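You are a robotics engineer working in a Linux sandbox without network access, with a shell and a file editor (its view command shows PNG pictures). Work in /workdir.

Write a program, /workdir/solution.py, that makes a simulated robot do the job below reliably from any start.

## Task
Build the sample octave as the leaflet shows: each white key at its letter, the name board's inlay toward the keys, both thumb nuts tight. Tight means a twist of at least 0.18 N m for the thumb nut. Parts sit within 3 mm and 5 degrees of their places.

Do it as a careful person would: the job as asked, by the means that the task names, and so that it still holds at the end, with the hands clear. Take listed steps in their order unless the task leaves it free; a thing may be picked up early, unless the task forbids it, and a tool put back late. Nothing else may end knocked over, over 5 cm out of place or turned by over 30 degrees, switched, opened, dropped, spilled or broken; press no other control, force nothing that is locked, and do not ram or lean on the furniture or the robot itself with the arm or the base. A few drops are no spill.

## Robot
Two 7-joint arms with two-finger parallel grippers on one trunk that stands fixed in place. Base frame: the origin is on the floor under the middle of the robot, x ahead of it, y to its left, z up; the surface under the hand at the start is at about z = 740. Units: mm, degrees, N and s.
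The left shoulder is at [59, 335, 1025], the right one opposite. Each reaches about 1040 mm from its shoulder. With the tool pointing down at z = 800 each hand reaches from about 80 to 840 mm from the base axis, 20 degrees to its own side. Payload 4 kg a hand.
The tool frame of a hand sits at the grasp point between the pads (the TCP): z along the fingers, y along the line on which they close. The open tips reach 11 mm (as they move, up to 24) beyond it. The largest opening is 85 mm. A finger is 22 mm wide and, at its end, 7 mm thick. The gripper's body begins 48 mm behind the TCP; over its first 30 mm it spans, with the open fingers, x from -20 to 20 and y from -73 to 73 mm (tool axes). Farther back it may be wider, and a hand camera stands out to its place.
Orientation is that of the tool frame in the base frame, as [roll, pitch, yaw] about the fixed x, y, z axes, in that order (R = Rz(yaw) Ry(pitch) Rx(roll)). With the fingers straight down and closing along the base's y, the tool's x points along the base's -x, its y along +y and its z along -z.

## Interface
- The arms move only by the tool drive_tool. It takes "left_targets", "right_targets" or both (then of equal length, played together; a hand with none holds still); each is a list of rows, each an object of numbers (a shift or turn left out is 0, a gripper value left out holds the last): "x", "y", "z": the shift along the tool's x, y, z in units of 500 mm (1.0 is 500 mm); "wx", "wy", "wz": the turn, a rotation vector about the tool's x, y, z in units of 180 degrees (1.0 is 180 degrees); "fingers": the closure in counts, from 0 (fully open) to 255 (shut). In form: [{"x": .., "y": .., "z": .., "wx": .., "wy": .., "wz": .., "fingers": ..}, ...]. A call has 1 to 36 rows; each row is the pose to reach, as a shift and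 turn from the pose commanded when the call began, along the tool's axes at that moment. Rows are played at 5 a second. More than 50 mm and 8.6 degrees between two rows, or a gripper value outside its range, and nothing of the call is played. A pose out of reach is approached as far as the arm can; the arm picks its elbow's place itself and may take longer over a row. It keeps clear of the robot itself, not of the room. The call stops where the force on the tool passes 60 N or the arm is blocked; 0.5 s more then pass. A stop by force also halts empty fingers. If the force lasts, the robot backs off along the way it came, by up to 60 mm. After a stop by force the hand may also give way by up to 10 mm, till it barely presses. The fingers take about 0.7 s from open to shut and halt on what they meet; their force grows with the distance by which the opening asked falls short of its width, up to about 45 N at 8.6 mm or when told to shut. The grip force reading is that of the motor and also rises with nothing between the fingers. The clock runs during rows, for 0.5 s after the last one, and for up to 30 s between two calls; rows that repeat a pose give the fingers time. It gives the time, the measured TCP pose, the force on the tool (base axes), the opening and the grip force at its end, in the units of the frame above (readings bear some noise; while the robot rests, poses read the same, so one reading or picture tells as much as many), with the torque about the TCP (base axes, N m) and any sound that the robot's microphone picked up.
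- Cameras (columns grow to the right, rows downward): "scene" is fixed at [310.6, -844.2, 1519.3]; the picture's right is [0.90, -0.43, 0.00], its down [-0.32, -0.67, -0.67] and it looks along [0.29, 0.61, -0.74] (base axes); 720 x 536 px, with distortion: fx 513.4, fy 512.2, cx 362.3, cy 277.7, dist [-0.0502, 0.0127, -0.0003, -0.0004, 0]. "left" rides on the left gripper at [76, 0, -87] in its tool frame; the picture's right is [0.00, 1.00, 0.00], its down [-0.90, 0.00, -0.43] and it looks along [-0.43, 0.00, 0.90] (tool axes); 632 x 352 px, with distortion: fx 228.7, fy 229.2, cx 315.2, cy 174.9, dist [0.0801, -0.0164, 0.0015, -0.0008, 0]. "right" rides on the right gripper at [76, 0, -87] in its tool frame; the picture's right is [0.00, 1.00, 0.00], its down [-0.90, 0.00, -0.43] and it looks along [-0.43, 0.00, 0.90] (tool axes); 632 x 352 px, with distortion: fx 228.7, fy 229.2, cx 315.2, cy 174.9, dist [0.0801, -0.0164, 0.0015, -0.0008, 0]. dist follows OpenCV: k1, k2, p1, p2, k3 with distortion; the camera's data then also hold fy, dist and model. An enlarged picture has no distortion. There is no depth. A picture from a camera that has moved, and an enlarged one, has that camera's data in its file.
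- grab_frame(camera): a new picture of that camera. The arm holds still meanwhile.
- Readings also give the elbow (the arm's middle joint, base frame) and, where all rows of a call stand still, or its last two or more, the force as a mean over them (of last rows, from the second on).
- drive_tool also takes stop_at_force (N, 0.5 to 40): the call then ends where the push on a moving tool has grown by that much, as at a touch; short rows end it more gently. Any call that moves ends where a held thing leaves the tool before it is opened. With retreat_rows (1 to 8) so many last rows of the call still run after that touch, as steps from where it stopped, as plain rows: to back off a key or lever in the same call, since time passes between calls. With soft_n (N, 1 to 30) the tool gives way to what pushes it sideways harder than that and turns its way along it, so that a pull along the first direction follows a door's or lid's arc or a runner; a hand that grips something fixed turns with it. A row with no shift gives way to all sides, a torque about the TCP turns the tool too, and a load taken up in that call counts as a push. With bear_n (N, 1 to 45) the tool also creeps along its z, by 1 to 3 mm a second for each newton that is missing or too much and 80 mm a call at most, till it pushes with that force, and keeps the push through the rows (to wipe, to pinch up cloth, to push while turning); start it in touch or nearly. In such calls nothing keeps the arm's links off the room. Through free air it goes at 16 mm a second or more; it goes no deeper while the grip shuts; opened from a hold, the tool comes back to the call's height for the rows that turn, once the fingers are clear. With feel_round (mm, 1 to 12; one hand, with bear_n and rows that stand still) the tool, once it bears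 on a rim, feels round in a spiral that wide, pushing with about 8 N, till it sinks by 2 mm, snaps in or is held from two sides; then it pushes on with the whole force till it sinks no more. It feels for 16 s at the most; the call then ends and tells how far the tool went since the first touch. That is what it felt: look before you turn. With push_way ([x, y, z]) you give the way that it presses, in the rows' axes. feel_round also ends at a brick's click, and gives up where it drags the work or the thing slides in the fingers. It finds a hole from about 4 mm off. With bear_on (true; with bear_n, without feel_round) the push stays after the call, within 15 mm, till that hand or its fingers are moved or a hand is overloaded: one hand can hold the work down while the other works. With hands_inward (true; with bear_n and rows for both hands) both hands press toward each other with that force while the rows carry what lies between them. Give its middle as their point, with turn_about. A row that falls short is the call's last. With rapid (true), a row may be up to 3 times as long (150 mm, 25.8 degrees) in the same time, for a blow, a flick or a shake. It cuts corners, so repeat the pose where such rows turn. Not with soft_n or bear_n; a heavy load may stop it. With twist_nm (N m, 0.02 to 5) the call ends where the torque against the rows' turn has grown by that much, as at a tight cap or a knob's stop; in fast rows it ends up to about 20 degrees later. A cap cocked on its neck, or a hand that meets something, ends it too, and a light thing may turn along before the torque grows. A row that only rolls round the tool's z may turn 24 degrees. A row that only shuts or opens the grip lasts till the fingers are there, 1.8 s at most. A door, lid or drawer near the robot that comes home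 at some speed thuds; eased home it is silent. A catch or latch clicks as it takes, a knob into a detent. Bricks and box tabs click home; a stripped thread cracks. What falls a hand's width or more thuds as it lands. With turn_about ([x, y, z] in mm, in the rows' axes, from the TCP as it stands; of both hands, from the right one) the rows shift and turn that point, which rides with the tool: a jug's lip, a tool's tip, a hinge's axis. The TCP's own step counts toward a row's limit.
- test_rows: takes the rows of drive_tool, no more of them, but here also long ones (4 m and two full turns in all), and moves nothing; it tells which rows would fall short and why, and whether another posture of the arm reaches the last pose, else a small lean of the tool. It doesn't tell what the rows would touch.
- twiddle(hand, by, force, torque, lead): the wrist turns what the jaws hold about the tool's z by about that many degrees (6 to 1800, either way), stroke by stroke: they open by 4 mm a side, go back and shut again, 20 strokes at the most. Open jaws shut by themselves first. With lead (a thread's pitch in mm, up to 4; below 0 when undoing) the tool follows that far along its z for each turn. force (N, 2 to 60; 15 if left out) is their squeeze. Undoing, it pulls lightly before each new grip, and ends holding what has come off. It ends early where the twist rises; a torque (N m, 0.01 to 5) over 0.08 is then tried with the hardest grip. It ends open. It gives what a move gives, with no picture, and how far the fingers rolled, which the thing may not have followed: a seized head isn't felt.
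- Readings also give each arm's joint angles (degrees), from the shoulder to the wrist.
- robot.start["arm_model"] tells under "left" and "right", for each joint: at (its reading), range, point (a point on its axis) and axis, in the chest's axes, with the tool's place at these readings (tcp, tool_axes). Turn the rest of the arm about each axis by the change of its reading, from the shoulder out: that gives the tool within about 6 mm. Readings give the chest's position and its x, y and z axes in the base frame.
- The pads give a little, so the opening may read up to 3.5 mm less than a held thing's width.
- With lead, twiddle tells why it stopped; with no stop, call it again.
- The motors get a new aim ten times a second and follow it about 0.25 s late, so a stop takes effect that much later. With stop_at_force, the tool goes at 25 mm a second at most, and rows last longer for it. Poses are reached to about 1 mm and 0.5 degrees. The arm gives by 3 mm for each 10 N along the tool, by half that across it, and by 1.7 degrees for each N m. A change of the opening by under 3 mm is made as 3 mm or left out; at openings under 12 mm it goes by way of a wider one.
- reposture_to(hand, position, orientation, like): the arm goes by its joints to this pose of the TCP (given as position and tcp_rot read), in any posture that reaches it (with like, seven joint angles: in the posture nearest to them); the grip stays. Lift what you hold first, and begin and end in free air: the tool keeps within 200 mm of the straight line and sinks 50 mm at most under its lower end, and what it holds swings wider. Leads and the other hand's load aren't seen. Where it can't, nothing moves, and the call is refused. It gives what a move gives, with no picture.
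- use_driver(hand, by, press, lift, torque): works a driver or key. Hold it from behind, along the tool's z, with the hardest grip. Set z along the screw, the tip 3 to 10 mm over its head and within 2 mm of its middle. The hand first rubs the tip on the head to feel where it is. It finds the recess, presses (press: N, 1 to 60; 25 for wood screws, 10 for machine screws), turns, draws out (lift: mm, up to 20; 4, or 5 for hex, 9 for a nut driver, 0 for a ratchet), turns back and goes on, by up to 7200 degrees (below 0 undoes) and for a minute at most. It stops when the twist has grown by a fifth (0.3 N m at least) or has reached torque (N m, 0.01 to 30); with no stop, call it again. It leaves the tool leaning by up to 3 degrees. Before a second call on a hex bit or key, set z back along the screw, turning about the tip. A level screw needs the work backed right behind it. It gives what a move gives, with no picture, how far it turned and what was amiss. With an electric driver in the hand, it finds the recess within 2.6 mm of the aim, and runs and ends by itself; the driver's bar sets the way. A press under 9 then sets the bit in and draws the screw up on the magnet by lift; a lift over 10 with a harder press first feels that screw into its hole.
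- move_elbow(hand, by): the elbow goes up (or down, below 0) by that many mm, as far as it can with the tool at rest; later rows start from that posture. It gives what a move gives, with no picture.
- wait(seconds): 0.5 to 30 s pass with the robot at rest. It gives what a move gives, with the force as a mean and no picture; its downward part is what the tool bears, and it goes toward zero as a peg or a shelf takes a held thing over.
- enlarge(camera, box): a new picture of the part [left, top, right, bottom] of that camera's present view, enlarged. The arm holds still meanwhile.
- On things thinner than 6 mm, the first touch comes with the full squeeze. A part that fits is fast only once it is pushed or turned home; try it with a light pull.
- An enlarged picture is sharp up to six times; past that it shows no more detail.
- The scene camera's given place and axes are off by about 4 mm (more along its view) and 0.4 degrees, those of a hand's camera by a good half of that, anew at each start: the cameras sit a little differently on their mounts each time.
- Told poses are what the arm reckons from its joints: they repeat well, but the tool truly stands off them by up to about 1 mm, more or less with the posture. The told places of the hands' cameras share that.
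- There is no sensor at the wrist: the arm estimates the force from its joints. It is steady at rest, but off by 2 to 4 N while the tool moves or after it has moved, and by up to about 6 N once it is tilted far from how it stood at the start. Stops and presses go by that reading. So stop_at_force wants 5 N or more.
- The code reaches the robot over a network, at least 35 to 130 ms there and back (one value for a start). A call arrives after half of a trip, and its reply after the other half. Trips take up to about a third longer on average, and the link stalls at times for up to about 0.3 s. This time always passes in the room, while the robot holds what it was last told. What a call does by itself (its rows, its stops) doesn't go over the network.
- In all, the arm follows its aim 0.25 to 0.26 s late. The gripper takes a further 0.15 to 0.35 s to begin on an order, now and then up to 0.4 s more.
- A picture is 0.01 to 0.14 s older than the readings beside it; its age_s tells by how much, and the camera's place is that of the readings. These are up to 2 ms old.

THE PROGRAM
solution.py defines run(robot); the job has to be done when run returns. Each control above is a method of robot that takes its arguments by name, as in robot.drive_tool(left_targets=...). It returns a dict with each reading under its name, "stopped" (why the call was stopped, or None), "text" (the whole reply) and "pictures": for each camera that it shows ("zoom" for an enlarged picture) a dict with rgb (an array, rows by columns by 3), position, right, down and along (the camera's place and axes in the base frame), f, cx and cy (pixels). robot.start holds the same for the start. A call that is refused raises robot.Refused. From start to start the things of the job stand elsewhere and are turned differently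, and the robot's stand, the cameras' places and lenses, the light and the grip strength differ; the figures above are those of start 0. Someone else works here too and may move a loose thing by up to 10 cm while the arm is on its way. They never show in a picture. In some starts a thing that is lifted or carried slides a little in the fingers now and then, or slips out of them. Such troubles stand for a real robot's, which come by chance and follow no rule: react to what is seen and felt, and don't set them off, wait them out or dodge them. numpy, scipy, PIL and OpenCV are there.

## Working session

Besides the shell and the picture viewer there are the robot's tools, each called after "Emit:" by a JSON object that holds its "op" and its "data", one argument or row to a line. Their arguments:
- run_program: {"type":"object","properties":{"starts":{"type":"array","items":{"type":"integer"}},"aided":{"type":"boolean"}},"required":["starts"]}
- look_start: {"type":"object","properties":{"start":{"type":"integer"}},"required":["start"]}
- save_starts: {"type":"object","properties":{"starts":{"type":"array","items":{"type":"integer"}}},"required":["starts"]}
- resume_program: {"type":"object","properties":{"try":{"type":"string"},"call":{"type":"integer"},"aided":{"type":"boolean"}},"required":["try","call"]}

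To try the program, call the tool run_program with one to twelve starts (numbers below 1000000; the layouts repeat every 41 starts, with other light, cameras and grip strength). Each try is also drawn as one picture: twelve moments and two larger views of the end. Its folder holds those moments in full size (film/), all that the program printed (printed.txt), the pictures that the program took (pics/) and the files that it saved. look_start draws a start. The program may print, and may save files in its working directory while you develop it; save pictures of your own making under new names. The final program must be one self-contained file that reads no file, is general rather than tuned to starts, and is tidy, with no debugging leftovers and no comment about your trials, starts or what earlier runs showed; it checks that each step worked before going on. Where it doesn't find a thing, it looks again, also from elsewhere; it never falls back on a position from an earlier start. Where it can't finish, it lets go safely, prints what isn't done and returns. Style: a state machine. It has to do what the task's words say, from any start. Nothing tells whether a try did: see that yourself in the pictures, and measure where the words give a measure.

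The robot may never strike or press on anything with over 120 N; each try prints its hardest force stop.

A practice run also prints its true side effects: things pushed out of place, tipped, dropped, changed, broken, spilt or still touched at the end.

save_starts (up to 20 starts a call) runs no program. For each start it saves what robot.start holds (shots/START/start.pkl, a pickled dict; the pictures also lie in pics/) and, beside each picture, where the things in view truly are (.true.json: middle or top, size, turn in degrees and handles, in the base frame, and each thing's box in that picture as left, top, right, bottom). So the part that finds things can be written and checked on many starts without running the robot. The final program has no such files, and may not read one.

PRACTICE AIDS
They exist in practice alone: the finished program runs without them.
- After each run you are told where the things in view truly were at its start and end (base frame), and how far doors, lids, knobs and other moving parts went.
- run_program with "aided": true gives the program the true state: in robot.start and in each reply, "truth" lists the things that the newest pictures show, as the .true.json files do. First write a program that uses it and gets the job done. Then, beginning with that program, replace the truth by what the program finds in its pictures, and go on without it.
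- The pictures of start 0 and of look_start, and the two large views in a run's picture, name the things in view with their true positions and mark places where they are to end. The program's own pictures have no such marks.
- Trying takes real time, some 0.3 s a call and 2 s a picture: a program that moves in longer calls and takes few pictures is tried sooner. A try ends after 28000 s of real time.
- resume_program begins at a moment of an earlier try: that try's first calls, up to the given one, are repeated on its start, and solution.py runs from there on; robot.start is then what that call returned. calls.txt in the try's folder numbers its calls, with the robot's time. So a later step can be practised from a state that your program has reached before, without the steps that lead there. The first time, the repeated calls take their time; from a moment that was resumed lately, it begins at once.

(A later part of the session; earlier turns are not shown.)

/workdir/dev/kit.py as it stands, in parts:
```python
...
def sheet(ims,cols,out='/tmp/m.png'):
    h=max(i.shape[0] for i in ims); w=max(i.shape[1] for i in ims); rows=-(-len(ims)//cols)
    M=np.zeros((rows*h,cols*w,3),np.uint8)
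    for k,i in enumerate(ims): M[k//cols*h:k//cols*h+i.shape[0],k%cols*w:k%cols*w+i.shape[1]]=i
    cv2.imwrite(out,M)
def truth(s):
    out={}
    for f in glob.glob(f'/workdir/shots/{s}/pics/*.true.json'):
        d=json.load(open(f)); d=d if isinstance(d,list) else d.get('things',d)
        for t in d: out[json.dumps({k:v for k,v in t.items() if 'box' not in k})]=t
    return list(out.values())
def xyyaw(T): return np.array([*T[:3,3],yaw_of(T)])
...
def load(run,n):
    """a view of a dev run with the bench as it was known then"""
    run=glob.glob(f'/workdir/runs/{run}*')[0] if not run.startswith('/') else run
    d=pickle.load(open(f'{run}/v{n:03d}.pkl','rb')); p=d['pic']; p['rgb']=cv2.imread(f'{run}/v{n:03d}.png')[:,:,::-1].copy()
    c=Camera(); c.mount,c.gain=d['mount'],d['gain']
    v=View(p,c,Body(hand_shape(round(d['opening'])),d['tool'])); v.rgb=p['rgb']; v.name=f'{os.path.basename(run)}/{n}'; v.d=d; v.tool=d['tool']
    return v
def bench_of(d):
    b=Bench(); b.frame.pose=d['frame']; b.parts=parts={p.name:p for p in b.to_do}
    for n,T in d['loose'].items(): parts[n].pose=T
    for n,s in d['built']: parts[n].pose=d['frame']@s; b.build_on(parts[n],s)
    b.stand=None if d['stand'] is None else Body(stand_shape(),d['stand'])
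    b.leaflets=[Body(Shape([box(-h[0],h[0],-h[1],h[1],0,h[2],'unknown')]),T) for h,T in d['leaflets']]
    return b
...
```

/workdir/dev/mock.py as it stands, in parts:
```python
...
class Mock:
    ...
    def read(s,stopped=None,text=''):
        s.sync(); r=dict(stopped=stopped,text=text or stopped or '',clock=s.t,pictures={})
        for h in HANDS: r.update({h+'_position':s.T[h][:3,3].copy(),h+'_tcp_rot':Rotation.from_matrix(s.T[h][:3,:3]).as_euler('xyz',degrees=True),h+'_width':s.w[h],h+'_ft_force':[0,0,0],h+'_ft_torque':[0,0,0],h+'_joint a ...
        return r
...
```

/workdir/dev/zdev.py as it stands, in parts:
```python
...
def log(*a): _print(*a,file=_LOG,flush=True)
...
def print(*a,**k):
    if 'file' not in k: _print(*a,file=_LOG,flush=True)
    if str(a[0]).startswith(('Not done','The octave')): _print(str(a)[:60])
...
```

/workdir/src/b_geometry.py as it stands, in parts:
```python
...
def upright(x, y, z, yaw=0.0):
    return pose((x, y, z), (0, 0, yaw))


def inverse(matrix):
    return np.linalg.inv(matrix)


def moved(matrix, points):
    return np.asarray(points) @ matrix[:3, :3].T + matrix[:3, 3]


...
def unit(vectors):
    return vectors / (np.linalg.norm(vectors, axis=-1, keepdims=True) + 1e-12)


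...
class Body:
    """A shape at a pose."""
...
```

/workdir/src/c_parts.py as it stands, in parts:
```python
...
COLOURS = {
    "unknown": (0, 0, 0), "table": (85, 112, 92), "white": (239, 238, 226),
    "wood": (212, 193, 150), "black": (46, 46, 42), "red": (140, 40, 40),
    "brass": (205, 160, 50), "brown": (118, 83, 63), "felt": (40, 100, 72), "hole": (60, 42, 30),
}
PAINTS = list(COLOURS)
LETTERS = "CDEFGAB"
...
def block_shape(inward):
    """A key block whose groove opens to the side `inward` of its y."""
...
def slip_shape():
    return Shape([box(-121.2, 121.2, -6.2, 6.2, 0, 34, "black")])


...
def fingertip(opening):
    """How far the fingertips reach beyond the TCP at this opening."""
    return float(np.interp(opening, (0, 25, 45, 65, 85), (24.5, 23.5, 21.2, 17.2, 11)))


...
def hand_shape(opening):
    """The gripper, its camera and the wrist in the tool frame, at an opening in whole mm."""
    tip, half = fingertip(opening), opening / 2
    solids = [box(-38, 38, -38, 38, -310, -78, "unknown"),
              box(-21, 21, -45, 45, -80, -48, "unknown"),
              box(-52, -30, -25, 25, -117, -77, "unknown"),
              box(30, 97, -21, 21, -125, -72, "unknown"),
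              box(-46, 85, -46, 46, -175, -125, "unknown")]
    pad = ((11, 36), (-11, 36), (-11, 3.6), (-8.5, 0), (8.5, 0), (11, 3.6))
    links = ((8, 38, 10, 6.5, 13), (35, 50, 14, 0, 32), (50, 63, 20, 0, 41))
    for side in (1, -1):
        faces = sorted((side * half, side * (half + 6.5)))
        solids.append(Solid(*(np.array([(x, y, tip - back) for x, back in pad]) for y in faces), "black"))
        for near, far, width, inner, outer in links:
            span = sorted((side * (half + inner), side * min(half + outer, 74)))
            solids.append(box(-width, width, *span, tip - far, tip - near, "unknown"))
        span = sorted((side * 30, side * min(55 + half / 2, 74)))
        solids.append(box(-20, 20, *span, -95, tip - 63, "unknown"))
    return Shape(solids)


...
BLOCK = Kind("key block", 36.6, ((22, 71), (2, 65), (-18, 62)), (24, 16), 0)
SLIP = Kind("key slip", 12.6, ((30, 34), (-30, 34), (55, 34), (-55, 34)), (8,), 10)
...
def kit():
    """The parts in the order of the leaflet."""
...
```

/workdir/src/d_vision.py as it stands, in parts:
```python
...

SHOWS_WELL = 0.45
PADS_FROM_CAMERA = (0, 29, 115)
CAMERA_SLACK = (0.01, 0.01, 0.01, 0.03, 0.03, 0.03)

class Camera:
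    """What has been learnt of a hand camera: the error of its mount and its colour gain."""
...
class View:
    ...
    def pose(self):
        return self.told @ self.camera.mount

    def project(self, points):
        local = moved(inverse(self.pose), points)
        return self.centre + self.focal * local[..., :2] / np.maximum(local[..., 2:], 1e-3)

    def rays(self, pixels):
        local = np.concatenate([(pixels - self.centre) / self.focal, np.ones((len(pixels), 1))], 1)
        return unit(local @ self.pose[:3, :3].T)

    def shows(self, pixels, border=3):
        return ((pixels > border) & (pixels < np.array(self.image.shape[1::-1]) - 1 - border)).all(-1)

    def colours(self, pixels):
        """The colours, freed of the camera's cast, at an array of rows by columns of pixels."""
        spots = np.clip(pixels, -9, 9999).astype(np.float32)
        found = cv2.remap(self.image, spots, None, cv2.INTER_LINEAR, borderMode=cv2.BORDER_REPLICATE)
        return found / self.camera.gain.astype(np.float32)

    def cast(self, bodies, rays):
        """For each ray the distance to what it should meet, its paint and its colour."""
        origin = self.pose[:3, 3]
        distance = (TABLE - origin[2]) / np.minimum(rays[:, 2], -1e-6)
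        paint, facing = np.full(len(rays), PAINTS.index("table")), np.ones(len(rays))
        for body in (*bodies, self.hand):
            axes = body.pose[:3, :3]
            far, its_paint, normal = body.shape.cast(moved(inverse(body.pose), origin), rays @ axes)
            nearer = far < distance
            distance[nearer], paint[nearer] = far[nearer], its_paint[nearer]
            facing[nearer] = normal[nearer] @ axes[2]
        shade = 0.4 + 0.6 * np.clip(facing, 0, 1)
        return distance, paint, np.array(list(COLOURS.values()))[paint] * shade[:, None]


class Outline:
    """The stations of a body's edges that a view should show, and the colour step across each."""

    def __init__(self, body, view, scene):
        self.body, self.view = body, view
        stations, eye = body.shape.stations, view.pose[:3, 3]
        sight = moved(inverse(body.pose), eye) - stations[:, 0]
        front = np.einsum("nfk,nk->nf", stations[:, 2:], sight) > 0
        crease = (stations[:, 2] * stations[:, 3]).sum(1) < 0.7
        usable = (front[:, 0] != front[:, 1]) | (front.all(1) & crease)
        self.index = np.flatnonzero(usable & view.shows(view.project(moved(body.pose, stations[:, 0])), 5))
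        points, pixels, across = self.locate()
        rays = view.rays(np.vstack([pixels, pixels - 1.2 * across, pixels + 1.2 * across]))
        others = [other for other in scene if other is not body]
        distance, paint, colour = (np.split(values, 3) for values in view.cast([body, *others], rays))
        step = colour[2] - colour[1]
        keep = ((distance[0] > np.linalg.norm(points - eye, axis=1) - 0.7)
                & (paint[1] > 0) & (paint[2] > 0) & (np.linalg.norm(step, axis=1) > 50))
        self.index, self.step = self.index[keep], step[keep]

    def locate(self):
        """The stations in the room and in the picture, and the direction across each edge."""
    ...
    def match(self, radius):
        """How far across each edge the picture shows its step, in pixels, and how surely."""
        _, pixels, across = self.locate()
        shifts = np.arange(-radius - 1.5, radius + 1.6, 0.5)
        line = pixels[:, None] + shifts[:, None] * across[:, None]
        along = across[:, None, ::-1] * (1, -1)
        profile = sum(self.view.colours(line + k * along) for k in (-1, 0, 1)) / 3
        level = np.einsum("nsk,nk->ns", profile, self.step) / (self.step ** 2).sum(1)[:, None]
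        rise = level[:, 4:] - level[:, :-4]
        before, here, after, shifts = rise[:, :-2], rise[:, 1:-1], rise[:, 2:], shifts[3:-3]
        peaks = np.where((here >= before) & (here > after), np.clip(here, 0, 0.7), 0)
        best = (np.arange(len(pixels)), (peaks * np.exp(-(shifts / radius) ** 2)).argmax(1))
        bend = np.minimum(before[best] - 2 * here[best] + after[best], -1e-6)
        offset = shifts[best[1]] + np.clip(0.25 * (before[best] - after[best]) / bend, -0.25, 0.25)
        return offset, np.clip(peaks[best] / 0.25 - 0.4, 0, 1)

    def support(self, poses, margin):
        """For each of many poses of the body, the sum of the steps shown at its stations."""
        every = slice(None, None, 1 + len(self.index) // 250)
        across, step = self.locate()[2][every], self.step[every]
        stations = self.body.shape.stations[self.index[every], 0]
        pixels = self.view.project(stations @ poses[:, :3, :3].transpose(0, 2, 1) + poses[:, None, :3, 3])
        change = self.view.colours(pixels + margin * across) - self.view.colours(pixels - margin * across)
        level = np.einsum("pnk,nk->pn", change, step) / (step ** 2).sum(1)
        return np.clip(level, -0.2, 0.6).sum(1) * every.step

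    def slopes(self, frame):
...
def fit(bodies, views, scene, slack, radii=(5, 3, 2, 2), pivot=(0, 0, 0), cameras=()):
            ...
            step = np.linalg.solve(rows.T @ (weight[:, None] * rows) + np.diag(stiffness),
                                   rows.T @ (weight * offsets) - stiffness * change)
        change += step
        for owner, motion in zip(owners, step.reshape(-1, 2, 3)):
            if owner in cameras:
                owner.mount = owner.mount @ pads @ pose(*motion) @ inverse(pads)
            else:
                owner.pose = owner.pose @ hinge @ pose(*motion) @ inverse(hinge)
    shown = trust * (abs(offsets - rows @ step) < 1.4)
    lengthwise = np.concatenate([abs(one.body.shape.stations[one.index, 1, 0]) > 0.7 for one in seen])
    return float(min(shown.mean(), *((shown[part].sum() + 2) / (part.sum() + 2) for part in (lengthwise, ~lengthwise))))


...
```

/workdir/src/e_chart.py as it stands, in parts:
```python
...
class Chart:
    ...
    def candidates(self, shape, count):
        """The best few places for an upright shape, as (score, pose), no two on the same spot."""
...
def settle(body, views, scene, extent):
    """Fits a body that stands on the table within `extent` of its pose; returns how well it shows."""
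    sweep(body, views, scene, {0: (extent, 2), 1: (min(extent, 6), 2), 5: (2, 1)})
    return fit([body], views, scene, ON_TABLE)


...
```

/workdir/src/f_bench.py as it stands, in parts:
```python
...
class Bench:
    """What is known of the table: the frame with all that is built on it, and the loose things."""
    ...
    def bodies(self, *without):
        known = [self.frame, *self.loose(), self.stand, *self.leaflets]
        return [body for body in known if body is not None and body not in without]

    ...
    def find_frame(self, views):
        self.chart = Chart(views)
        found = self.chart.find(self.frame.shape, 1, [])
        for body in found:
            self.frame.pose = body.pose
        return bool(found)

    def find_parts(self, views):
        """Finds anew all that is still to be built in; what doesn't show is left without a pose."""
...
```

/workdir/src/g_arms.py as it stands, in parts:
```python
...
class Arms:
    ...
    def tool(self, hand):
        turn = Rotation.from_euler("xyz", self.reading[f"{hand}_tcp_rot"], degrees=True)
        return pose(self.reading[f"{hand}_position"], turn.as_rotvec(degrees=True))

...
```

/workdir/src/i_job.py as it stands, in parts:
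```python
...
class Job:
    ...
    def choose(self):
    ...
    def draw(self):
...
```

```bash
cd /workdir && cat > dev/like.py <<'EOF'
exec(open('/workdir/dev/kit.py').read())
import re
def grain(view):
    """The direction of the edges at each pixel, as a doubled angle, weak edges fading out."""
    level = np.log(view.image + 25)
    gx, gy = (cv2.Sobel(level, cv2.CV_32F, *order, scale=1 / 8) for order in ((1, 0), (0, 1)))
    power = (gx ** 2 + gy ** 2).sum(2)
    return np.dstack([(gx ** 2 - gy ** 2).sum(2), 2 * (gx * gy).sum(2)]) / (power + 0.08 ** 2)[..., None], power
class Likeness:
    def __init__(self, body, view):
        field, power = grain(view)
        crest = np.where(field[..., 0] > 0, power >= cv2.dilate(power, np.ones((1, 3))), power >= cv2.dilate(power, np.ones((3, 1))))
        pixels = np.argwhere(crest & (np.linalg.norm(field, axis=2) > 0.4))[:, ::-1]
        pixels = pixels[view.shows(pixels)]
        near = [view.rays(pixels + s) for s in ((0, 0), (2, 0), (-2, 0), (0, 2), (0, -2))]
        eye = view.pose[:3, 3]
        part = np.min([body.shape.cast(moved(inverse(body.pose), eye), rays @ body.pose[:3, :3])[0] for rays in near], 0)
        h=view.hand
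        near = [view.rays(pixels + s) for s in ((0, 0), (4, 0), (-4, 0), (0, 4), (0, -4))]
        hand = np.min([h.shape.cast(moved(inverse(h.pose), eye), rays @ h.pose[:3, :3])[0] for rays in near], 0)
        on = (part < 400) & (hand > part + 40)
        self.pixels=pixels[on]
        self.points = moved(inverse(body.pose), eye + near[0][on] * part[on, None])
        self.ways = unit(field[pixels[on, 1], pixels[on, 0]])
        cross = self.ways[:, 0] < 0
        self.weights = np.where(cross, 0.5 / max(cross.sum(),1), 0.5 / max((~cross).sum(),1))
    def scores(self, view, poses):
        field = grain(view)[0]
        out=[]
        for ch in np.array_split(poses,1+len(poses)//2000):
            pixels = view.project(self.points @ ch[:, :3, :3].transpose(0, 2, 1) + ch[:, None, :3, 3])
            found = cv2.remap(field, np.float32(pixels), None, cv2.INTER_LINEAR)
            out.append(np.clip(np.einsum("pnk,nk->pn", found, self.ways),0,1) @ self.weights)
        return np.concatenate(out)
def motions(ranges,pivot):
    axes = [np.arange(-extent, extent + step / 2, step) for extent, step in (ranges.get(freedom, (0, 1)) for freedom in range(6))]
    grid = np.array(list(itertools.product(*axes)), float)
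    M = np.tile(np.eye(4), (len(grid), 1, 1))
    M[:, :3, :3] = Rotation.from_rotvec(grid[:, 3:], degrees=True).as_matrix()
    M[:, :3, 3] = grid[:, :3] + pivot - M[:, :3, :3] @ np.asarray(pivot, float)
    return grid,M
if __name__=='__main__':
  for run in sys.argv[1:]:
    L=open(f'/workdir/runs/{run}/log.txt').read().split('\n'); state=None; ref=None; seen=set(); k=0
    for l in L:
        m=re.match(r'(\w+) call \d+ t=\d+ pic (\d+)',l)
        if not m: continue
        st,n=m.group(1),int(m.group(2))+1
        if st=='grip':
            try: v=load(run,n)
            except: continue
            s=v.d['state']; b=bench_of(s); name=s['transfer'][0]
            if name=='frame': ref=None; continue
            p=b.parts[name]; settle(p,[v],b.bodies(),2); ref=Likeness(p,v); hold=s['transfer'][1][1]; k=0; rv=v
        if st=='aim' and ref is not None and k<2:
            k+=1; v=load(run,n); t=time.time()
            pinch=moved(hold,(0,0,fingertip(p.kind.width)-5))
            grid,M=motions({0:(15,.75),2:(9,1.5),4:(15,1)},pinch)
            sc=ref.scores(v,v.tool@inverse(hold)@M); z=np.abs(grid).sum(1).argmin(); far=(abs(grid[:,0])>3)|(abs(grid[:,4])>4)
            print(run,name,rv.name[-3:],n,len(ref.points),(ref.ways[:,0]<0).sum(),'zero %.2f best %.2f'%(sc[z],sc.max()),grid[sc.argmax()][[0,2,4]],'far %.2f'%sc[far].max(),grid[far][sc[far].argmax()][[0,2,4]],'%.1fs'%(time.time()-t))
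EOF
python3 dev/like.py 018_start0 018_start3 018_start5 018_start16
```

```text
018_start0 key C /83 84 915 220 zero 0.53 best 0.67 [-1.5  1.5  3. ] far 0.64 [-2.25  1.5   5.  ] 2.0sTraceback (most recent call last):
  File "/workdir/dev/like.py", line 52, in <module>
    s=v.d['state']; b=bench_of(s); name=s['transfer'][0]
                                        ~~~~~~~~~~~~~^^^
TypeError: 'NoneType' object is not subscriptable
```

```bash
cd /workdir && sed -i "s/s=v.d\['state'\]; b=bench_of(s); name=s\['transfer'\]\[0\]/s=v.d['state']\n            if s['transfer'] is None: ref=None; continue\n            b=bench_of(s); name=s['transfer'][0]/" dev/like.py && python3 dev/like.py 018_start0 018_start3 018_start5 018_start16 2>&1 | cut -c4-120
```

```text
_start0 key C /83 84 915 220 zero 0.53 best 0.67 [-1.5  1.5  3. ] far 0.64 [-2.25  1.5   5.  ] 1.9s
_start3 key C /31 32 940 290 zero 0.67 best 0.67 [0. 0. 0.] far 0.63 [-1.5  3.   6. ] 2.0s
_start3 key D /35 36 891 245 zero 0.65 best 0.68 [ 0.  0. -1.] far 0.65 [-1.5  3.   5. ] 1.7s
_start3 key E 165 166 884 234 zero 0.58 best 0.70 [0. 0. 3.] far 0.70 [-0.75  0.    5.  ] 1.3s
_start3 sharp 1 169 170 965 197 zero 0.54 best 0.56 [ 0.  -1.5  0. ] far 0.55 [0.75 3.   5.  ] 1.7s
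_start3 sharp 1 169 173 965 197 zero 0.49 best 0.51 [ 0.  -1.5 -2. ] far 0.46 [ 0.75 -1.5  -5.  ] 1.6s
_start3 sharp 1 208 209 873 172 zero 0.63 best 0.64 [0. 0. 1.] far 0.58 [0.75 7.5  8.  ] 1.7s
_start3 sharp 1 208 212 873 172 zero 0.61 best 0.63 [ 0.  -1.5 -1. ] far 0.59 [0. 0. 5.] 1.6s
_start3 sharp 2 217 218 875 175 zero 0.46 best 0.49 [ 0.  0. -2.] far 0.47 [ 0.  -1.5 -5. ] 1.9s
_start3 sharp 2 217 221 875 175 zero 0.37 best 0.58 [ 0.75 -1.5   6.  ] far 0.58 [ 0.75 -1.5   6.  ] 1.8s
_start3 sharp 2 283 284 1009 233 zero 0.53 best 0.53 [0. 0. 0.] far 0.51 [0.75 7.5  5.  ] 2.0s
_start3 sharp 2 283 287 1009 233 zero 0.35 best 0.37 [-3.75 -7.5  15.  ] far 0.37 [-3.75 -7.5  15.  ] 1.8s
_start3 sharp 2 301 302 856 168 zero 0.54 best 0.58 [ 0.  -1.5 -4. ] far 0.57 [ 0.  -1.5 -5. ] 1.6s
_start3 sharp 2 301 304 856 168 zero 0.39 best 0.60 [ -0.75  -3.   -13.  ] far 0.60 [ -0.75  -3.   -13.  ] 1.6s
_start3 sharp 2 311 312 849 174 zero 0.50 best 0.57 [-0.75  0.    0.  ] far 0.54 [ 0.75  0.   -6.  ] 1.1s
_start3 sharp 2 311 313 849 174 zero 0.31 best 0.46 [ -0.75  -1.5  -15.  ] far 0.46 [ -0.75  -1.5  -15.  ] 1.6s
_start3 sharp 2 320 321 858 168 zero 0.65 best 0.68 [ 0.  0. -1.] far 0.62 [ 0.  -1.5 -5. ] 1.8s
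_start3 sharp 2 320 324 858 168 zero 0.45 best 0.59 [ 0.  -1.5 -6. ] far 0.59 [ 0.  -1.5 -6. ] 1.5s
_start5 key C /31 32 873 226 zero 0.74 best 0.74 [0. 0. 0.] far 0.71 [-1.5  3.   6. ] 1.1s
_start5 key D /35 36 951 239 zero 0.55 best 0.74 [-0.75 -1.5   3.  ] far 0.72 [-1.5 -1.5  5. ] 1.3s
_start16 key C /31 32 837 188 zero 0.53 best 0.68 [0.75 0.   0.  ] far 0.61 [-0.75  0.    5.  ] 1.6s
_start16 key D /36 37 965 231 zero 0.66 best 0.71 [-0.75 -1.5   0.  ] far 0.65 [-1.5  1.5  5. ] 2.0s
```

```bash
cd /workdir && cat > /tmp/t.py <<'EOF'
__name__='x'
exec(open('/workdir/dev/like.py').read())
ims=[]
for run,a,c in(('018_start3',165,166),('018_start3',217,218),('018_start3',217,221)):
    v=load(run,a); s=v.d['state']; b=bench_of(s); p=b.parts[s['transfer'][0]]; settle(p,[v],b.bodies(),2); ref=Likeness(p,v); hold=s['transfer'][1][1]
    w=load(run,c)
    for vv,px in((v,None),(v,ref.pixels),(w,None),(w,w.project(moved(w.tool@inverse(hold),ref.points)))):
        im=cv2.resize(vv.rgb[:,:,::-1],None,fx=2,fy=2,interpolation=cv2.INTER_CUBIC)
        if px is not None:
            for u,wy in zip(px,ref.ways): cv2.circle(im,tuple(np.round((u+.5)*2-.5).astype(int)),1,(255,0,255) if wy[0]<0 else (255,255,0),-1)
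        h,wd=im.shape[:2]; ims.append(im[:,wd//2-70:wd//2+70])
print(v.rgb.shape)
sheet(ims,12)
EOF
python3 /tmp/t.py
```

```text
(351, 632, 3)
```

View /tmp/m.png

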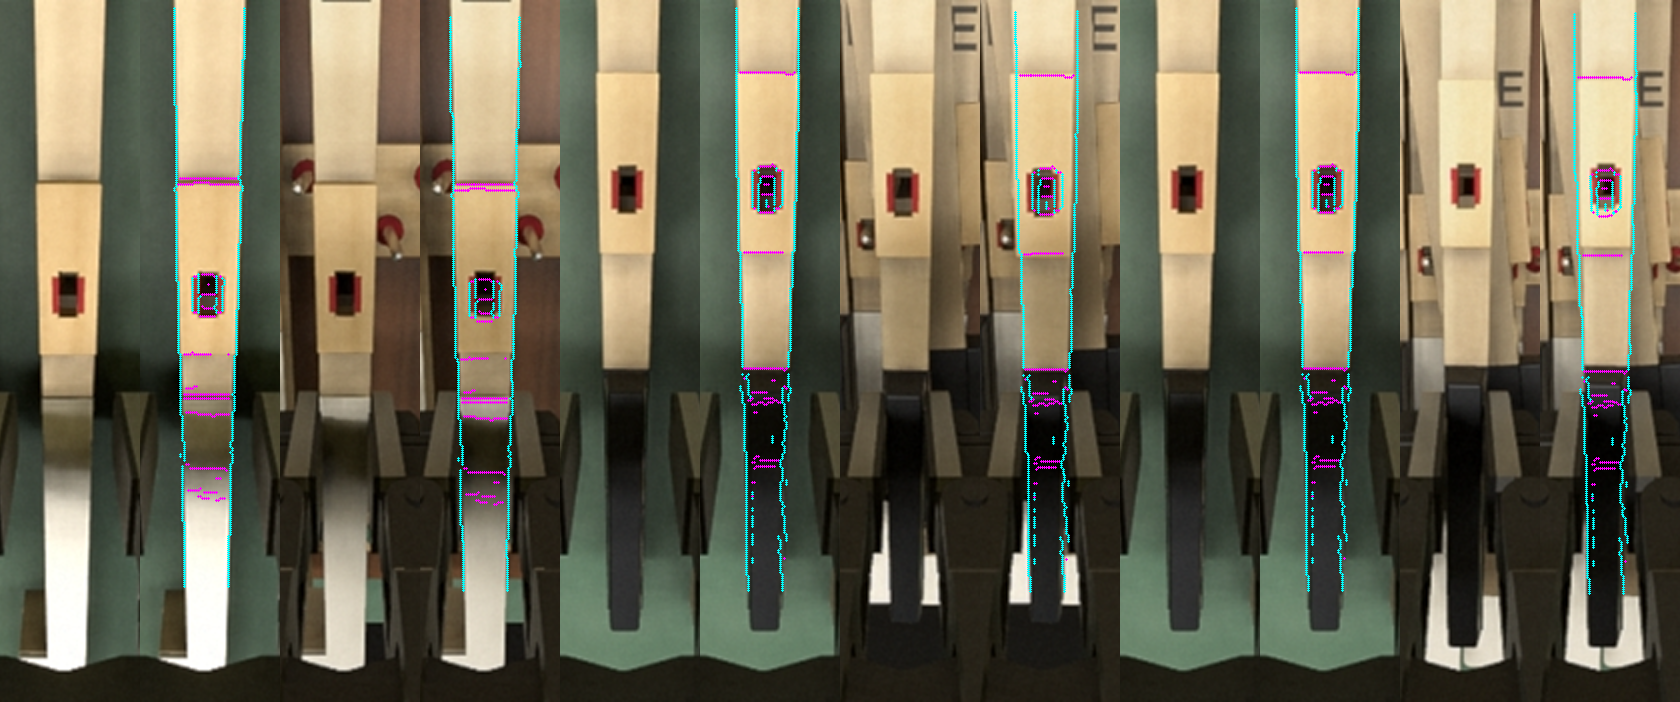

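```bash
cd /workdir && python3 - <<'EOF'
import re
p='src/c_parts.py'; s=open(p).read()
s=s.replace('''"felt": (40, 100, 72), "hole": (60, 42, 30),
}''','''"felt": (40, 100, 72), "hole": (60, 42, 30),
    "rubber": (46, 46, 42),
}''')
s=s.replace('''for x, back in pad]) for y in faces), "black"))''','''for x, back in pad]) for y in faces), "rubber"))''')
open(p,'w').write(s)
p='src/d_vision.py'; s=open(p).read()
old=s[s.index('        paint, facing = np.full(len(rays), PAINTS.index("table"))'):s.index('class Outline:')]
new='''        paint, normal = np.full(len(rays), PAINTS.index("table")), np.tile([0.0, 0, 1], (len(rays), 1))
        for body in (*bodies, self.hand):
            axes = body.pose[:3, :3]
            far, its_paint, its_normal = body.shape.cast(moved(inverse(body.pose), origin), rays @ axes)
            nearer = far < distance
            distance[nearer], paint[nearer] = far[nearer], its_paint[nearer]
            normal[nearer] = its_normal[nearer] @ axes.T
        colour = np.array(list(COLOURS.values()))[paint] * (0.4 + 0.6 * np.clip(normal[:, 2:], 0, 1))
        gloss = (paint == PAINTS.index("black")) * (1 - abs((rays * normal).sum(1))) ** 3
        return distance, paint, colour + gloss[:, None] * (COLOURS["table"] - colour)


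'''
s=s.replace(old,new)
s=s.replace('''        """For each ray the distance to what it should meet, its paint and its colour."""''','''        """For each ray the distance to what it should meet, its paint and its colour.

        Black lacquer mirrors the table when it is seen at a glancing angle.
        """''')
s=s.replace('''    shown = trust * (abs(offsets - rows @ step) < 1.4)
''','''    pixels_per_mm = np.linalg.norm(rows[:, :3], axis=1)
    shown = trust * (abs(offsets - rows @ step) < 1.0 + 0.7 * pixels_per_mm)
''')
open(p,'w').write(s)
EOF
grep -n "^survey\|^  frame" runs/018_start16/log.txt | cut -c1-60,330-520 | head -20; python3 - <<'EOF'
exec(open('/workdir/dev/kit.py').read())
for t in truth(16):
    if 'block' in t['name'] or 'slip' in t['name']: print({k:v for k,v in t.items() if 'box' not in k})
EOF
```

```text
5:survey call 6 t=18 pic 2
7:  frame:[512  54  -4] key C:[655 301   0] key D:[ 712 -130 nut:[ 820 -462   -2] right thumb nut:[ 825 -395   -3] bass key block:[576 494 180] treble key block:[ 612 -421    0] key slip:[ 656  549 -178] name board:[918 486 166]
72:survey call 89 t=165 pic 39
74:  frame:[247  56  -4] key E:[ 631 -371   -1] sharp 1:[ 730 -462   -2] bass key block:- treble key block:[ 612 -421    0] key slip:- name board:[918 486 166]
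82:survey call 131 t=233 pic 64
84:  frame:[247  56  -4] key E:[ 632 -371   -1] sharp 1:[ 730 -462   -2] bass key block:[576 494   0] treble key block:- key slip:[656 549   2] name board:[918 487 166]
95:survey call 174 t=306 pic 89
97:  frame:[247  56  -4] key E:[ 632 -371   -1] sharp 1:[ 695 -395   -2] bass key block:[576 495 180] treble key block:[ 612 -422    0] key slip:[656 549   2] name board:[918 486 166]
105:survey call 216 t=375 pic 114
107:  frame:[247  56  -4] key E:[ 632 -371   -1] sharp 1:[ 720 -462   -2] bass key block:- treble key block:[ 612 -421    0] key slip:- name board:[918 486 166]
115:survey call 258 t=444 pic 139
117:  frame:[247  56  -4] key E:[ 631 -371   -1] sharp 1:[ 720 -462   -2] bass key block:[576 494   0] treble key block:- key slip:[656 549   2] name board:[918 487 166]
128:survey call 301 t=517 pic 164
130:  frame:[247  56  -4] key E:[ 631 -370   -1] sharp 1:[ 625 -395   -4] bass key block:[576 495 180] treble key block:[ 612 -421    0] key slip:[656 549   2] name board:[918 486 166]
138:survey call 343 t=589 pic 189
140:  frame:[247  56  -4] key E:[ 632 -371   -1] sharp 1:[ 720 -462   -2] bass key block:- treble key block:[ 612 -421    0] key slip:- name board:[918 486 166]
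148:survey call 385 t=658 pic 214
150:  frame:[247  56  -4] key E:[ 631 -371   -1] sharp 1:[ 720 -462   -2] bass key block:[576 494   0] treble key block:- key slip:[656 549   2] name board:[918 487 166]
{'name': 'bass key block', 'centre': [576.0, 493.0, 784.0], 'size': [37.0, 178.0, 88.0], 'yaw': -90.0, 'tilt': 0, 'foot_top_z': [740.0, 828.0]}
{'name': 'treble key block', 'centre': [612.0, -423.0, 784.0], 'size': [37.0, 178.0, 88.0], 'yaw': -90.0, 'tilt': 0, 'foot_top_z': [740.0, 828.0]}
{'name': 'key slip', 'centre': [657.0, 548.0, 757.0], 'size': [243.0, 13.0, 34.0], 'yaw': 2.0, 'tilt': 0, 'foot_top_z': [740.0, 774.0]}
```

```bash
cd /workdir && cat > dev/sv.py <<'EOF'
"""offline survey replays: sv.py run:firstpic ..."""
exec(open('/workdir/dev/kit.py').read())
def survey_views(run,n0,cnt=24):
    vs=[load(run,n) for n in range(n0+1,n0+1+cnt)]
    d=load(run,n0+cnt+1).d['state']; cams={}
    for h,(m,g) in d['cams'].items(): cams[h]=Camera(); cams[h].mount,cams[h].gain=m,g
    for v in vs: v.camera=cams[v.d['hand']]
    b=bench_of(vs[0].d['state']) if vs[0].d['state']['frame'] is not None else Bench()
    return vs,b
def blocks_report(vs,b):
    ch=b.chart
    for sc,place in ch.candidates(block_shape(1),4):
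        tr=[Body(block_shape(1),place@upright(0,0,0,y)) for y in (0,180)]
        sh=[settle(t,vs,b.bodies(),12) for t in tr]
        print('  cand %.2f'%sc,[(xyyaw(t.pose)[[0,1,3]].round().tolist(),round(s,2)) for t,s in zip(tr,sh)])
if __name__=='__main__':
  for a in sys.argv[1:]:
    run,n=a.split(':'); vs,b=survey_views(run,int(n)); b.find_frame(vs)
    orig=Bench.find_blocks
    def fb(self,parts): blocks_report(vs,self); orig(self,parts)
    Bench.find_blocks=fb; b.find_parts(vs); Bench.find_blocks=orig
    print(a,' '.join(f"{p.name}:{'-' if p.pose is None else xyyaw(p.pose)[[0,1,3]].round().astype(int)}" for p in b.to_do if p.pose is None or p.kind in(BLOCK,SLIP)))
EOF
python3 dev/sv.py 018_start16:2 018_start16:39 018_start16:64
```

```text
  cand 0.79 [([576.0, 494.0, 180.0], 0.66), ([576.0, 494.0, -0.0], 0.67)]
  cand 0.78 [([612.0, -421.0, 0.0], 0.58), ([612.0, -421.0, -180.0], 0.41)]
  cand 0.66 [([514.0, 495.0, -0.0], 0.3), ([519.0, 494.0, -180.0], 0.12)]
  cand 0.64 [([688.0, -421.0, -180.0], 0.03), ([667.0, -421.0, 0.0], 0.05)]
018_start16:2 bass key block:[576 494 180] treble key block:[ 612 -422    0] key slip:[ 656  549 -178]
  cand 0.87 [([612.0, -421.0, -0.0], 0.54), ([612.0, -421.0, 180.0], 0.33)]
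  cand 0.70 [([683.0, -421.0, -180.0], 0.07), ([692.0, -422.0, -0.0], 0.1)]
  cand 0.63 [([582.0, 511.0, 1.0], 0.07), ([613.0, 512.0, -178.0], 0.12)]
  cand 0.54 [([526.0, 491.0, -171.0], 0.16), ([544.0, 501.0, 12.0], 0.08)]
018_start16:39 bass key block:- treble key block:[ 612 -421    0] key slip:-
  cand 0.82 [([576.0, 494.0, -0.0], 0.44), ([576.0, 494.0, 180.0], 0.37)]
  cand 0.77 [([612.0, -422.0, -180.0], 0.39), ([612.0, -422.0, 0.0], 0.45)]
  cand 0.67 [([519.0, 496.0, 2.0], 0.08), ([525.0, 495.0, 179.0], 0.05)]
  cand 0.53 [([622.0, 560.0, -178.0], 0.08), ([627.0, 556.0, 4.0], 0.07)]
018_start16:64 bass key block:[576 494   0] treble key block:[ 612 -422    0] key slip:[656 549   2]
```

```bash
cd /workdir && cat > /tmp/t.py <<'EOF'
__name__='x'
exec(open('/workdir/dev/sv.py').read())
ims=[]
for n0 in (2,39):
    vs,b=survey_views('018_start16',n0)
    B=Body(block_shape(-1),upright(576,494,740,0)); S=Body(slip_shape(),upright(656,549,740,2)); T=Body(block_shape(1),upright(612,-422,740,0))
    for tgt in (B,T):
      c=[v for v in vs if v.shows(v.project(tgt.pose[:3,3]+(0,0,40)),40)]
      c.sort(key=lambda v:np.linalg.norm(v.pose[:2,3]-tgt.pose[:2,3]))
      for v in c[:3]:
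        im=draw(v,[B,S,T],[B,S,T],1); u=v.project(tgt.pose[:3,3]+(0,0,40)).astype(int)
        im=cv2.copyMakeBorder(im,200,200,200,200,cv2.BORDER_CONSTANT)[u[1]+200-170:u[1]+200+170,u[0]+200-110:u[0]+200+110].copy()
        cv2.putText(im,v.name[-3:],(4,16),0,.6,(0,255,255),1); ims.append(im)
sheet(ims,6)
EOF
python3 /tmp/t.py
```

```text
(no output)
```

View /tmp/m.png

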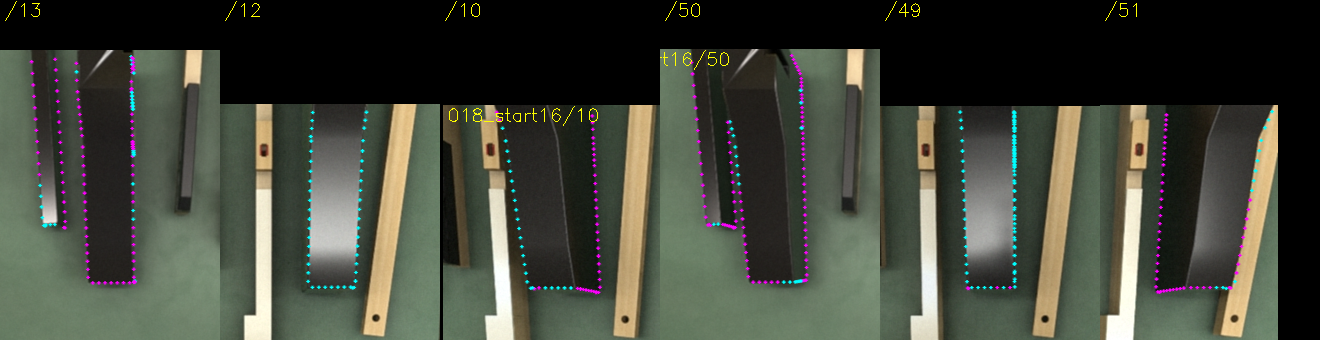

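```bash
cd /workdir && ls dev; ls runs | tr '\n' ' '; ls runs/008_start1 2>/dev/null | head -30 | tr '\n' ' '; du -sh runs; df -h /workdir | tail -1
```

```text
brief.sh
e1.py
fitframe.py
kit.py
lib0.py
like.py
meas.py
mock.py
mont.py
show.py
sv.py
t0.py
t1.py
t2.py
t3.py
t4.py
t5.py
t6.py
t7.py
tri.py
zdev.py
002_start1 003_start0 004_start0 005_start0 006_start0 007_start0 008_start0 009_start0 009_start11 009_start13 009_start16 009_start3 009_start5 009_start8 009_start9 010_start0 011_start0 012_start0 012_start16 012_start3 012_start5 013_start0 014_start0 014_start16 014_start3 014_start5 015_start3 016_start0 016_start16 016_start3 016_start5 017_start0 017_start16 017_start3 017_start5 018_start0 018_start16 018_start3 018_start5 1.4G	runs
/dev/vda        252G  2.9G   79G   4% /
```

```bash
cd /workdir && ls runs/009_start3 | tr '\n' ' ' | cut -c1-600; echo; cat dev/t5.py | head -40; ls shots | tr '\n' ' '
```

```text
calls.txt film film.png pics printed.txt s00.pkl s00.png s01.pkl s01.png s02.pkl s02.png s03.pkl s03.png s04.pkl s04.png s05.pkl s05.png s06.pkl s06.png s07.pkl s07.png s08.pkl s08.png s09.pkl s09.png s10.pkl s10.png s11.pkl s11.png s12.pkl s12.png s13.pkl s13.png s14.pkl s14.png s15.pkl s15.png s16.pkl s16.png s17.pkl s17.png solution.py 

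exec(open('/workdir/dev/kit.py').read())
ims=[]
for st in (0,5,16):
    cams={h:Camera() for h in HANDS}
    V=[oldview(f,cams) for f in sorted(glob.glob(f'runs/009_start{st}/s??.pkl'))]
    D=pickle.load(open(f'/tmp/det{st}.pkl','rb'))
    for P in D[1:8]:
        c=moved(P,[57,0,24.2]); vs=[v for v in V if v.shows(v.project(c),15)]
        v=max(vs,key=lambda v:v.focal*unit(v.pose[:3,3]-c)[2]**3/np.linalg.norm(v.pose[:3,3]-c))
        b=Body(natural_shape(),P); fit([b],[v],[],(3,3,.01,.001,.001,.3))
        g=np.stack(np.meshgrid(np.arange(8,-8,-.125),np.arange(69,45,-.125)),-1)
        pts=np.dstack([g[...,1],g[...,0],0*g[...,0]+24.2])
        ims.append(np.uint8(v.colours(v.project(moved(b.pose,pts)))[:,:,::-1].clip(0,255)))
sheet(ims,7)
0 1 10 11 12 13 14 15 16 17 18 19 2 3 4 5 6 7 8 9 
```

```bash
cd /workdir && python3 - <<'EOF'
p='src/d_vision.py'; s=open(p).read()
s=s.replace('''        self.index, self.step = self.index[keep], step[keep]
''','''        self.index, self.step = self.index[keep], step[keep]
        self.glossy = ((paint[1] == BLACK) != (paint[2] == BLACK))[keep]
''')
s=s.replace('''        rise = level[:, 4:] - level[:, :-4]
''','''        rise = level[:, 4:] - level[:, :-4]
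        rise[self.glossy] = np.maximum(rise, -0.5 * rise)[self.glossy]
''')
s=s.replace('''        level = np.einsum("pnk,nk->pn", change, step) / (step ** 2).sum(1)
''','''        level = np.einsum("pnk,nk->pn", change, step) / (step ** 2).sum(1)
        level = np.where(self.glossy[every], np.maximum(level, -0.5 * level), level)
''')
s=s.replace('(paint == PAINTS.index("black"))','(paint == BLACK)')
s=s.replace('''SHOWS_WELL = 0.45
''','''SHOWS_WELL = 0.45
BLACK = PAINTS.index("black")
''')
open(p,'w').write(s)
EOF
python3 dev/sv.py 018_start16:2 018_start16:39 018_start16:64 018_start0:2 018_start5:2 018_start3:2
```

```text
  cand 0.79 [([576.0, 494.0, 180.0], 0.66), ([576.0, 494.0, -0.0], 0.75)]
  cand 0.78 [([612.0, -421.0, 0.0], 0.64), ([612.0, -421.0, -180.0], 0.46)]
  cand 0.66 [([513.0, 495.0, -0.0], 0.3), ([518.0, 494.0, -180.0], 0.12)]
  cand 0.64 [([686.0, -421.0, -180.0], 0.04), ([667.0, -421.0, 0.0], 0.06)]
018_start16:2 bass key block:[ 612 -421    0] treble key block:[576 494   0] key slip:[ 656  549 -178]
  cand 0.87 [([612.0, -421.0, -0.0], 0.62), ([612.0, -421.0, 180.0], 0.54)]
  cand 0.70 [([667.0, -421.0, 180.0], 0.33), ([664.0, -421.0, -0.0], 0.19)]
  cand 0.63 [([582.0, 511.0, 1.0], 0.07), ([613.0, 513.0, -178.0], 0.13)]
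  cand 0.54 [([526.0, 491.0, -171.0], 0.15), ([523.0, 498.0, 14.0], 0.15)]
018_start16:39 bass key block:- treble key block:[ 612 -421  180] key slip:-
  cand 0.82 [([576.0, 494.0, -0.0], 0.52), ([576.0, 494.0, 180.0], 0.37)]
  cand 0.77 [([612.0, -422.0, -180.0], 0.43), ([612.0, -422.0, 0.0], 0.56)]
  cand 0.67 [([523.0, 496.0, 3.0], 0.07), ([525.0, 495.0, 179.0], 0.05)]
  cand 0.53 [([625.0, 536.0, -177.0], 0.04), ([627.0, 560.0, 2.0], 0.14)]
018_start16:64 bass key block:[576 494   0] treble key block:[ 612 -422    0] key slip:[656 549   2]
  cand 0.79 [([528.0, 388.0, 10.0], 0.8), ([528.0, 388.0, -170.0], 0.53)]
  cand 0.78 [([553.0, -525.0, -0.0], 0.4), ([553.0, -525.0, 180.0], 0.81)]
  cand 0.54 [([630.0, 456.0, -173.0], 0.07), ([623.0, 460.0, 4.0], 0.06)]
  cand 0.53 [([594.0, 405.0, -149.0], 0.09), ([593.0, 405.0, 35.0], 0.07)]
018_start0:2 bass key block:[528 388  10] treble key block:[ 553 -525  180] key slip:[660 454 178]
  cand 0.87 [([615.0, -565.0, 5.0], 0.77), ([614.0, -565.0, -176.0], 0.61)]
  cand 0.77 [([560.0, 349.0, 177.0], 0.57), ([560.0, 349.0, -3.0], 0.72)]
  cand 0.68 [([670.0, -561.0, -176.0], 0.46), ([686.0, -559.0, 5.0], 0.23)]
  cand 0.64 [([611.0, 346.0, 177.0], 0.08), ([609.0, 347.0, -3.0], 0.03)]
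018_start5:2 bass key block:[ 615 -565    5] treble key block:[560 349  -3] key slip:[554 398   0]
  cand 0.86 [([567.0, -585.0, 180.0], 0.65), ([567.0, -585.0, -1.0], 0.92)]
  cand 0.76 [([592.0, 346.0, 174.0], 0.54), ([592.0, 346.0, -6.0], 0.77)]
  cand 0.68 [([629.0, -586.0, -180.0], 0.26), ([630.0, -586.0, -1.0], 0.08)]
  cand 0.60 [([517.0, 356.0, 3.0], 0.04), ([523.0, 350.0, 179.0], 0.05)]
018_start3:2 bass key block:[ 567 -585   -1] treble key block:[592 346  -6] key slip:[615 407   4]
```

```bash
cd /workdir && python3 - <<'EOF'
exec(open('/workdir/dev/kit.py').read())
for s in range(20):
    T={t['name']+str(t['centre']):t for t in truth(s)}.values()
    print(s,' | '.join(f"{t['name'][:6]} {t['centre'][0]:.0f},{t['centre'][1]:.0f},{t['yaw']+(90 if 'block' in t['name'] else 0):.0f}" for t in T if 'block' in t['name'] or 'frame' in t['name']), 'keys', [int(t['yaw']) for t in T if 'key' in t['name'] and t['name'][0] in 'ns' and 'frame' not in t['name']])
EOF
```

```text
0 sample 608,-74,-89 | bass k 529,388,10 | treble 554,-525,180 keys [-88, -92, -90, -89, -89, -91, -90, -88, -89, -91, -90, -90]
1 sample 651,-61,-89 | bass k 451,401,-6 | treble 551,-519,-3 keys [-89, -91, -89, -88, -89, -90, -89, -93, -93, -88, -89, -90]
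2 sample 636,-118,-86 | bass k 566,350,-3 | treble 545,-572,-8 keys [-90, -90, -89, -90, -91, -94, -90, -89, -90, -92, -87, -91]
3 sample 704,-116,-90 | bass k 593,345,-6 | treble 567,-587,-1 keys [-90, -89, -90, -91, -91, -90, -85, 92, -89, -90, -88, -91]
4 sample 644,-155,-90 | bass k 554,297,1 | treble 547,-623,11 keys [-89, -94, -86, -90, -90, -92, -90, -87, -89, -94, -90, -90]
5 sample 699,-110,-90 | bass k 560,349,-3 | treble 615,-566,5 keys [-91, -90, -90, -90, -90, -89, -90, -90, -90, 93, -87, -89]
6 sample 644,-56,-89 | bass k 535,398,-8 | treble 564,-520,3 keys [-90, -90, -91, -93, -91, -90, -92, -91, -90, -90, -88, -87]
7 sample 621,-78,-91 | bass k 561,394,-2 | treble 452,-523,-1 keys [-90, -91, -90, -93, -91, -89, -85, -90, -90, -89, -94, -90]
8 sample 637,-59,-87 | bass k 458,383,1 | treble 543,-528,3 keys [-90, -87, -92, -90, -87, -88, -90, -90, -90, 89, -91, -90]
9 sample 648,-172,-88 | bass k 562,293,0 | treble 454,-636,170 keys [-89, -90, -87, -90, -88, -92, -90, -91, -89, -91, -86, -90]
10 sample 633,-70,-87 | bass k 561,406,-3 | treble 548,-531,-2 keys [-90, -89, 92, -90, -91, -88, -90, -90, -92, -90, -88, -90]
11 sample 675,-12,-94 | bass k 544,447,-5 | treble 551,-500,-27 keys [-92, -90, -90, -90, -90, -91, -91, -89, -90, -91, -94, -92]
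12 sample 640,-74,-90 | bass k 528,387,1 | treble 558,-524,187 keys [-89, -88, -89, -92, -90, -89, -90, -95, -90, -91, -89, -90]
13 sample 705,-134,-90 | bass k 570,349,0 | treble 909,-598,89 keys [-90, -91, -89, -90, -93, -92, -92, -92, -90, -89, -93, -90]
14 sample 687,-102,-88 | bass k 524,330,0 | treble 569,-570,8 keys [-86, -90, -89, -87, -90, -90, -90, -92, -88, -89, -90, -91]
15 sample 652,-78,-88 | bass k 522,377,3 | treble 534,-511,6 keys [-90, -90, -90, -89, -88, -90, -92, -95, -90, -90, -90, -91]
16 sample 681,43,-94 | bass k 576,493,0 | treble 612,-423,0 keys [-90, -90, -92, -92, -91, -90, -91, -92, -91, -90, -93, -90]
17 sample 619,-63,-88 | bass k 465,385,1 | treble 548,-519,-2 keys [-92, -91, -88, -88, -88, -87, -87, -88, -90, -88, -90, -89]
18 sample 630,-59,-86 | bass k 550,389,-5 | treble 504,-522,0 keys [-91, -89, -90, -88, -89, -91, -92, -88, -90, -90, -92, -89]
19 sample 633,-61,-93 | bass k 562,395,-8 | treble 515,-522,192 keys [-91, -90, -93, -87, -90, -89, -87, -89, -90, -92, -89, -92]
```

```bash
cd /workdir && cat > /tmp/t.py <<'EOF'
__name__='x'
exec(open('/workdir/dev/sv.py').read())
ims=[]
for run,n0,P in (('018_start16',2,[(576,494,0),(612,-422,0)]),('018_start0',2,[(528,388,10),(553,-525,180)]),('018_start5',2,[(560,349,-3),(615,-565,5)]),('018_start3',2,[(592,346,-6),(567,-585,-1)])):
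    vs,b=survey_views(run,n0)
    for x,y,a in P:
      T=upright(x,y,740,a); c0=moved(T,(70,0,87.6))
      c=[v for v in vs if v.shows(v.project(c0),25)]
      c.sort(key=lambda v:np.linalg.norm(v.pose[:2,3]-c0[:2]))
      row=[]
      for v in c[:3]:
        g=np.stack(np.meshgrid(np.arange(25,-25,-.4),np.arange(95,35,-.4)),-1)
        pts=np.dstack([g[...,1],g[...,0],0*g[...,0]+87.6])
        row.append(np.uint8((255*(v.colours(v.project(moved(T,pts)))[:,:,::-1]/255)**.6).clip(0,255)))
      ims.append(np.vstack(row+[0*row[0]]*(3-len(row))))
sheet(ims,8)
EOF
python3 /tmp/t.py
```

```text
(no output)
```

View /tmp/m.png

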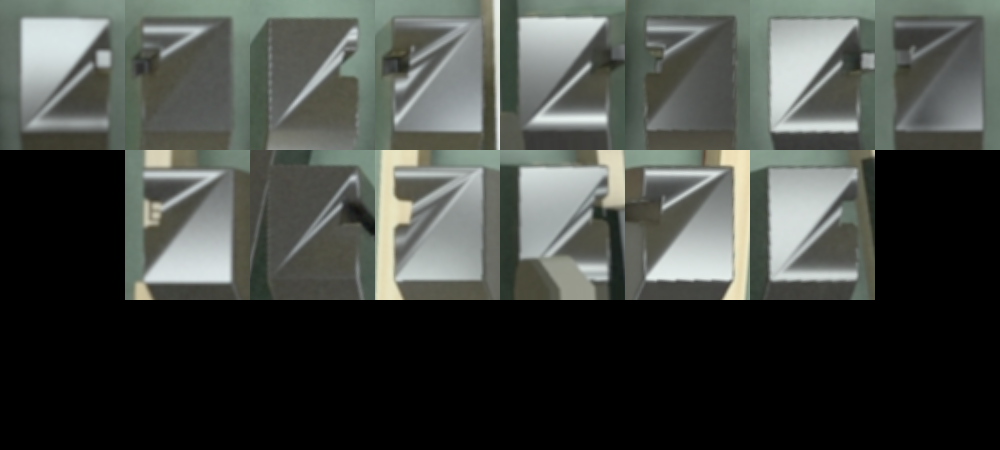

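```bash
cd /workdir && python3 - <<'EOF'
exec(open('/workdir/dev/kit.py').read())
for s in (0,3,5,16):
    f=sorted(glob.glob(f'runs/018_start{s}/st*choose.pkl'))[0]; d=pickle.load(open(f,'rb'))
    print(s,[(h.round(),xyyaw(T).round()) for h,T in d['leaflets']], 'board',xyyaw(d['loose']['name board']).round())
ims=[cv2.resize(cv2.imread(glob.glob(f'/workdir/shots/{s}/pics/*scene.png')[0]),None,fx=.55,fy=.55,interpolation=cv2.INTER_AREA) for s in (1,2,4,9,11,13,16,19)]
sheet(ims,4)
EOF
```

```text
0 [(array([190., 171., 300.]), array([1029.,  -72.,  740.,   86.])), (array([ 39.,  41., 300.]), array([925., 609., 740.,  90.])), (array([ 23.,   5., 300.]), array([907., 729., 740.,  90.])), (array([ 78.,  72., 300.]), array([1110.,  732.,  740.,   90.]))] board [ 790.  390.  747. -164.]
3 [(array([202., 140., 300.]), array([1052., -100.,  740.,   90.])), (array([127.,  45., 300.]), array([985., 649., 740.,  90.])), (array([131.,  56., 300.]), array([1132.,  685.,  740.,   90.]))] board [ 830.  364.  747. -180.]
5 [(array([200., 141., 300.]), array([1049., -102.,  740.,   90.])), (array([128.,  45., 300.]), array([987., 650., 740.,  90.])), (array([136.,  49., 300.]), array([1141.,  686.,  740.,   90.]))] board [874. 371. 747. 150.]
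16 [(array([194., 131., 300.]), array([1057.,   32.,  740.,   90.])), (array([ 14.,   0., 300.]), array([1186., -784.,  740.,   90.]))] board [918. 486. 747. 166.]
```

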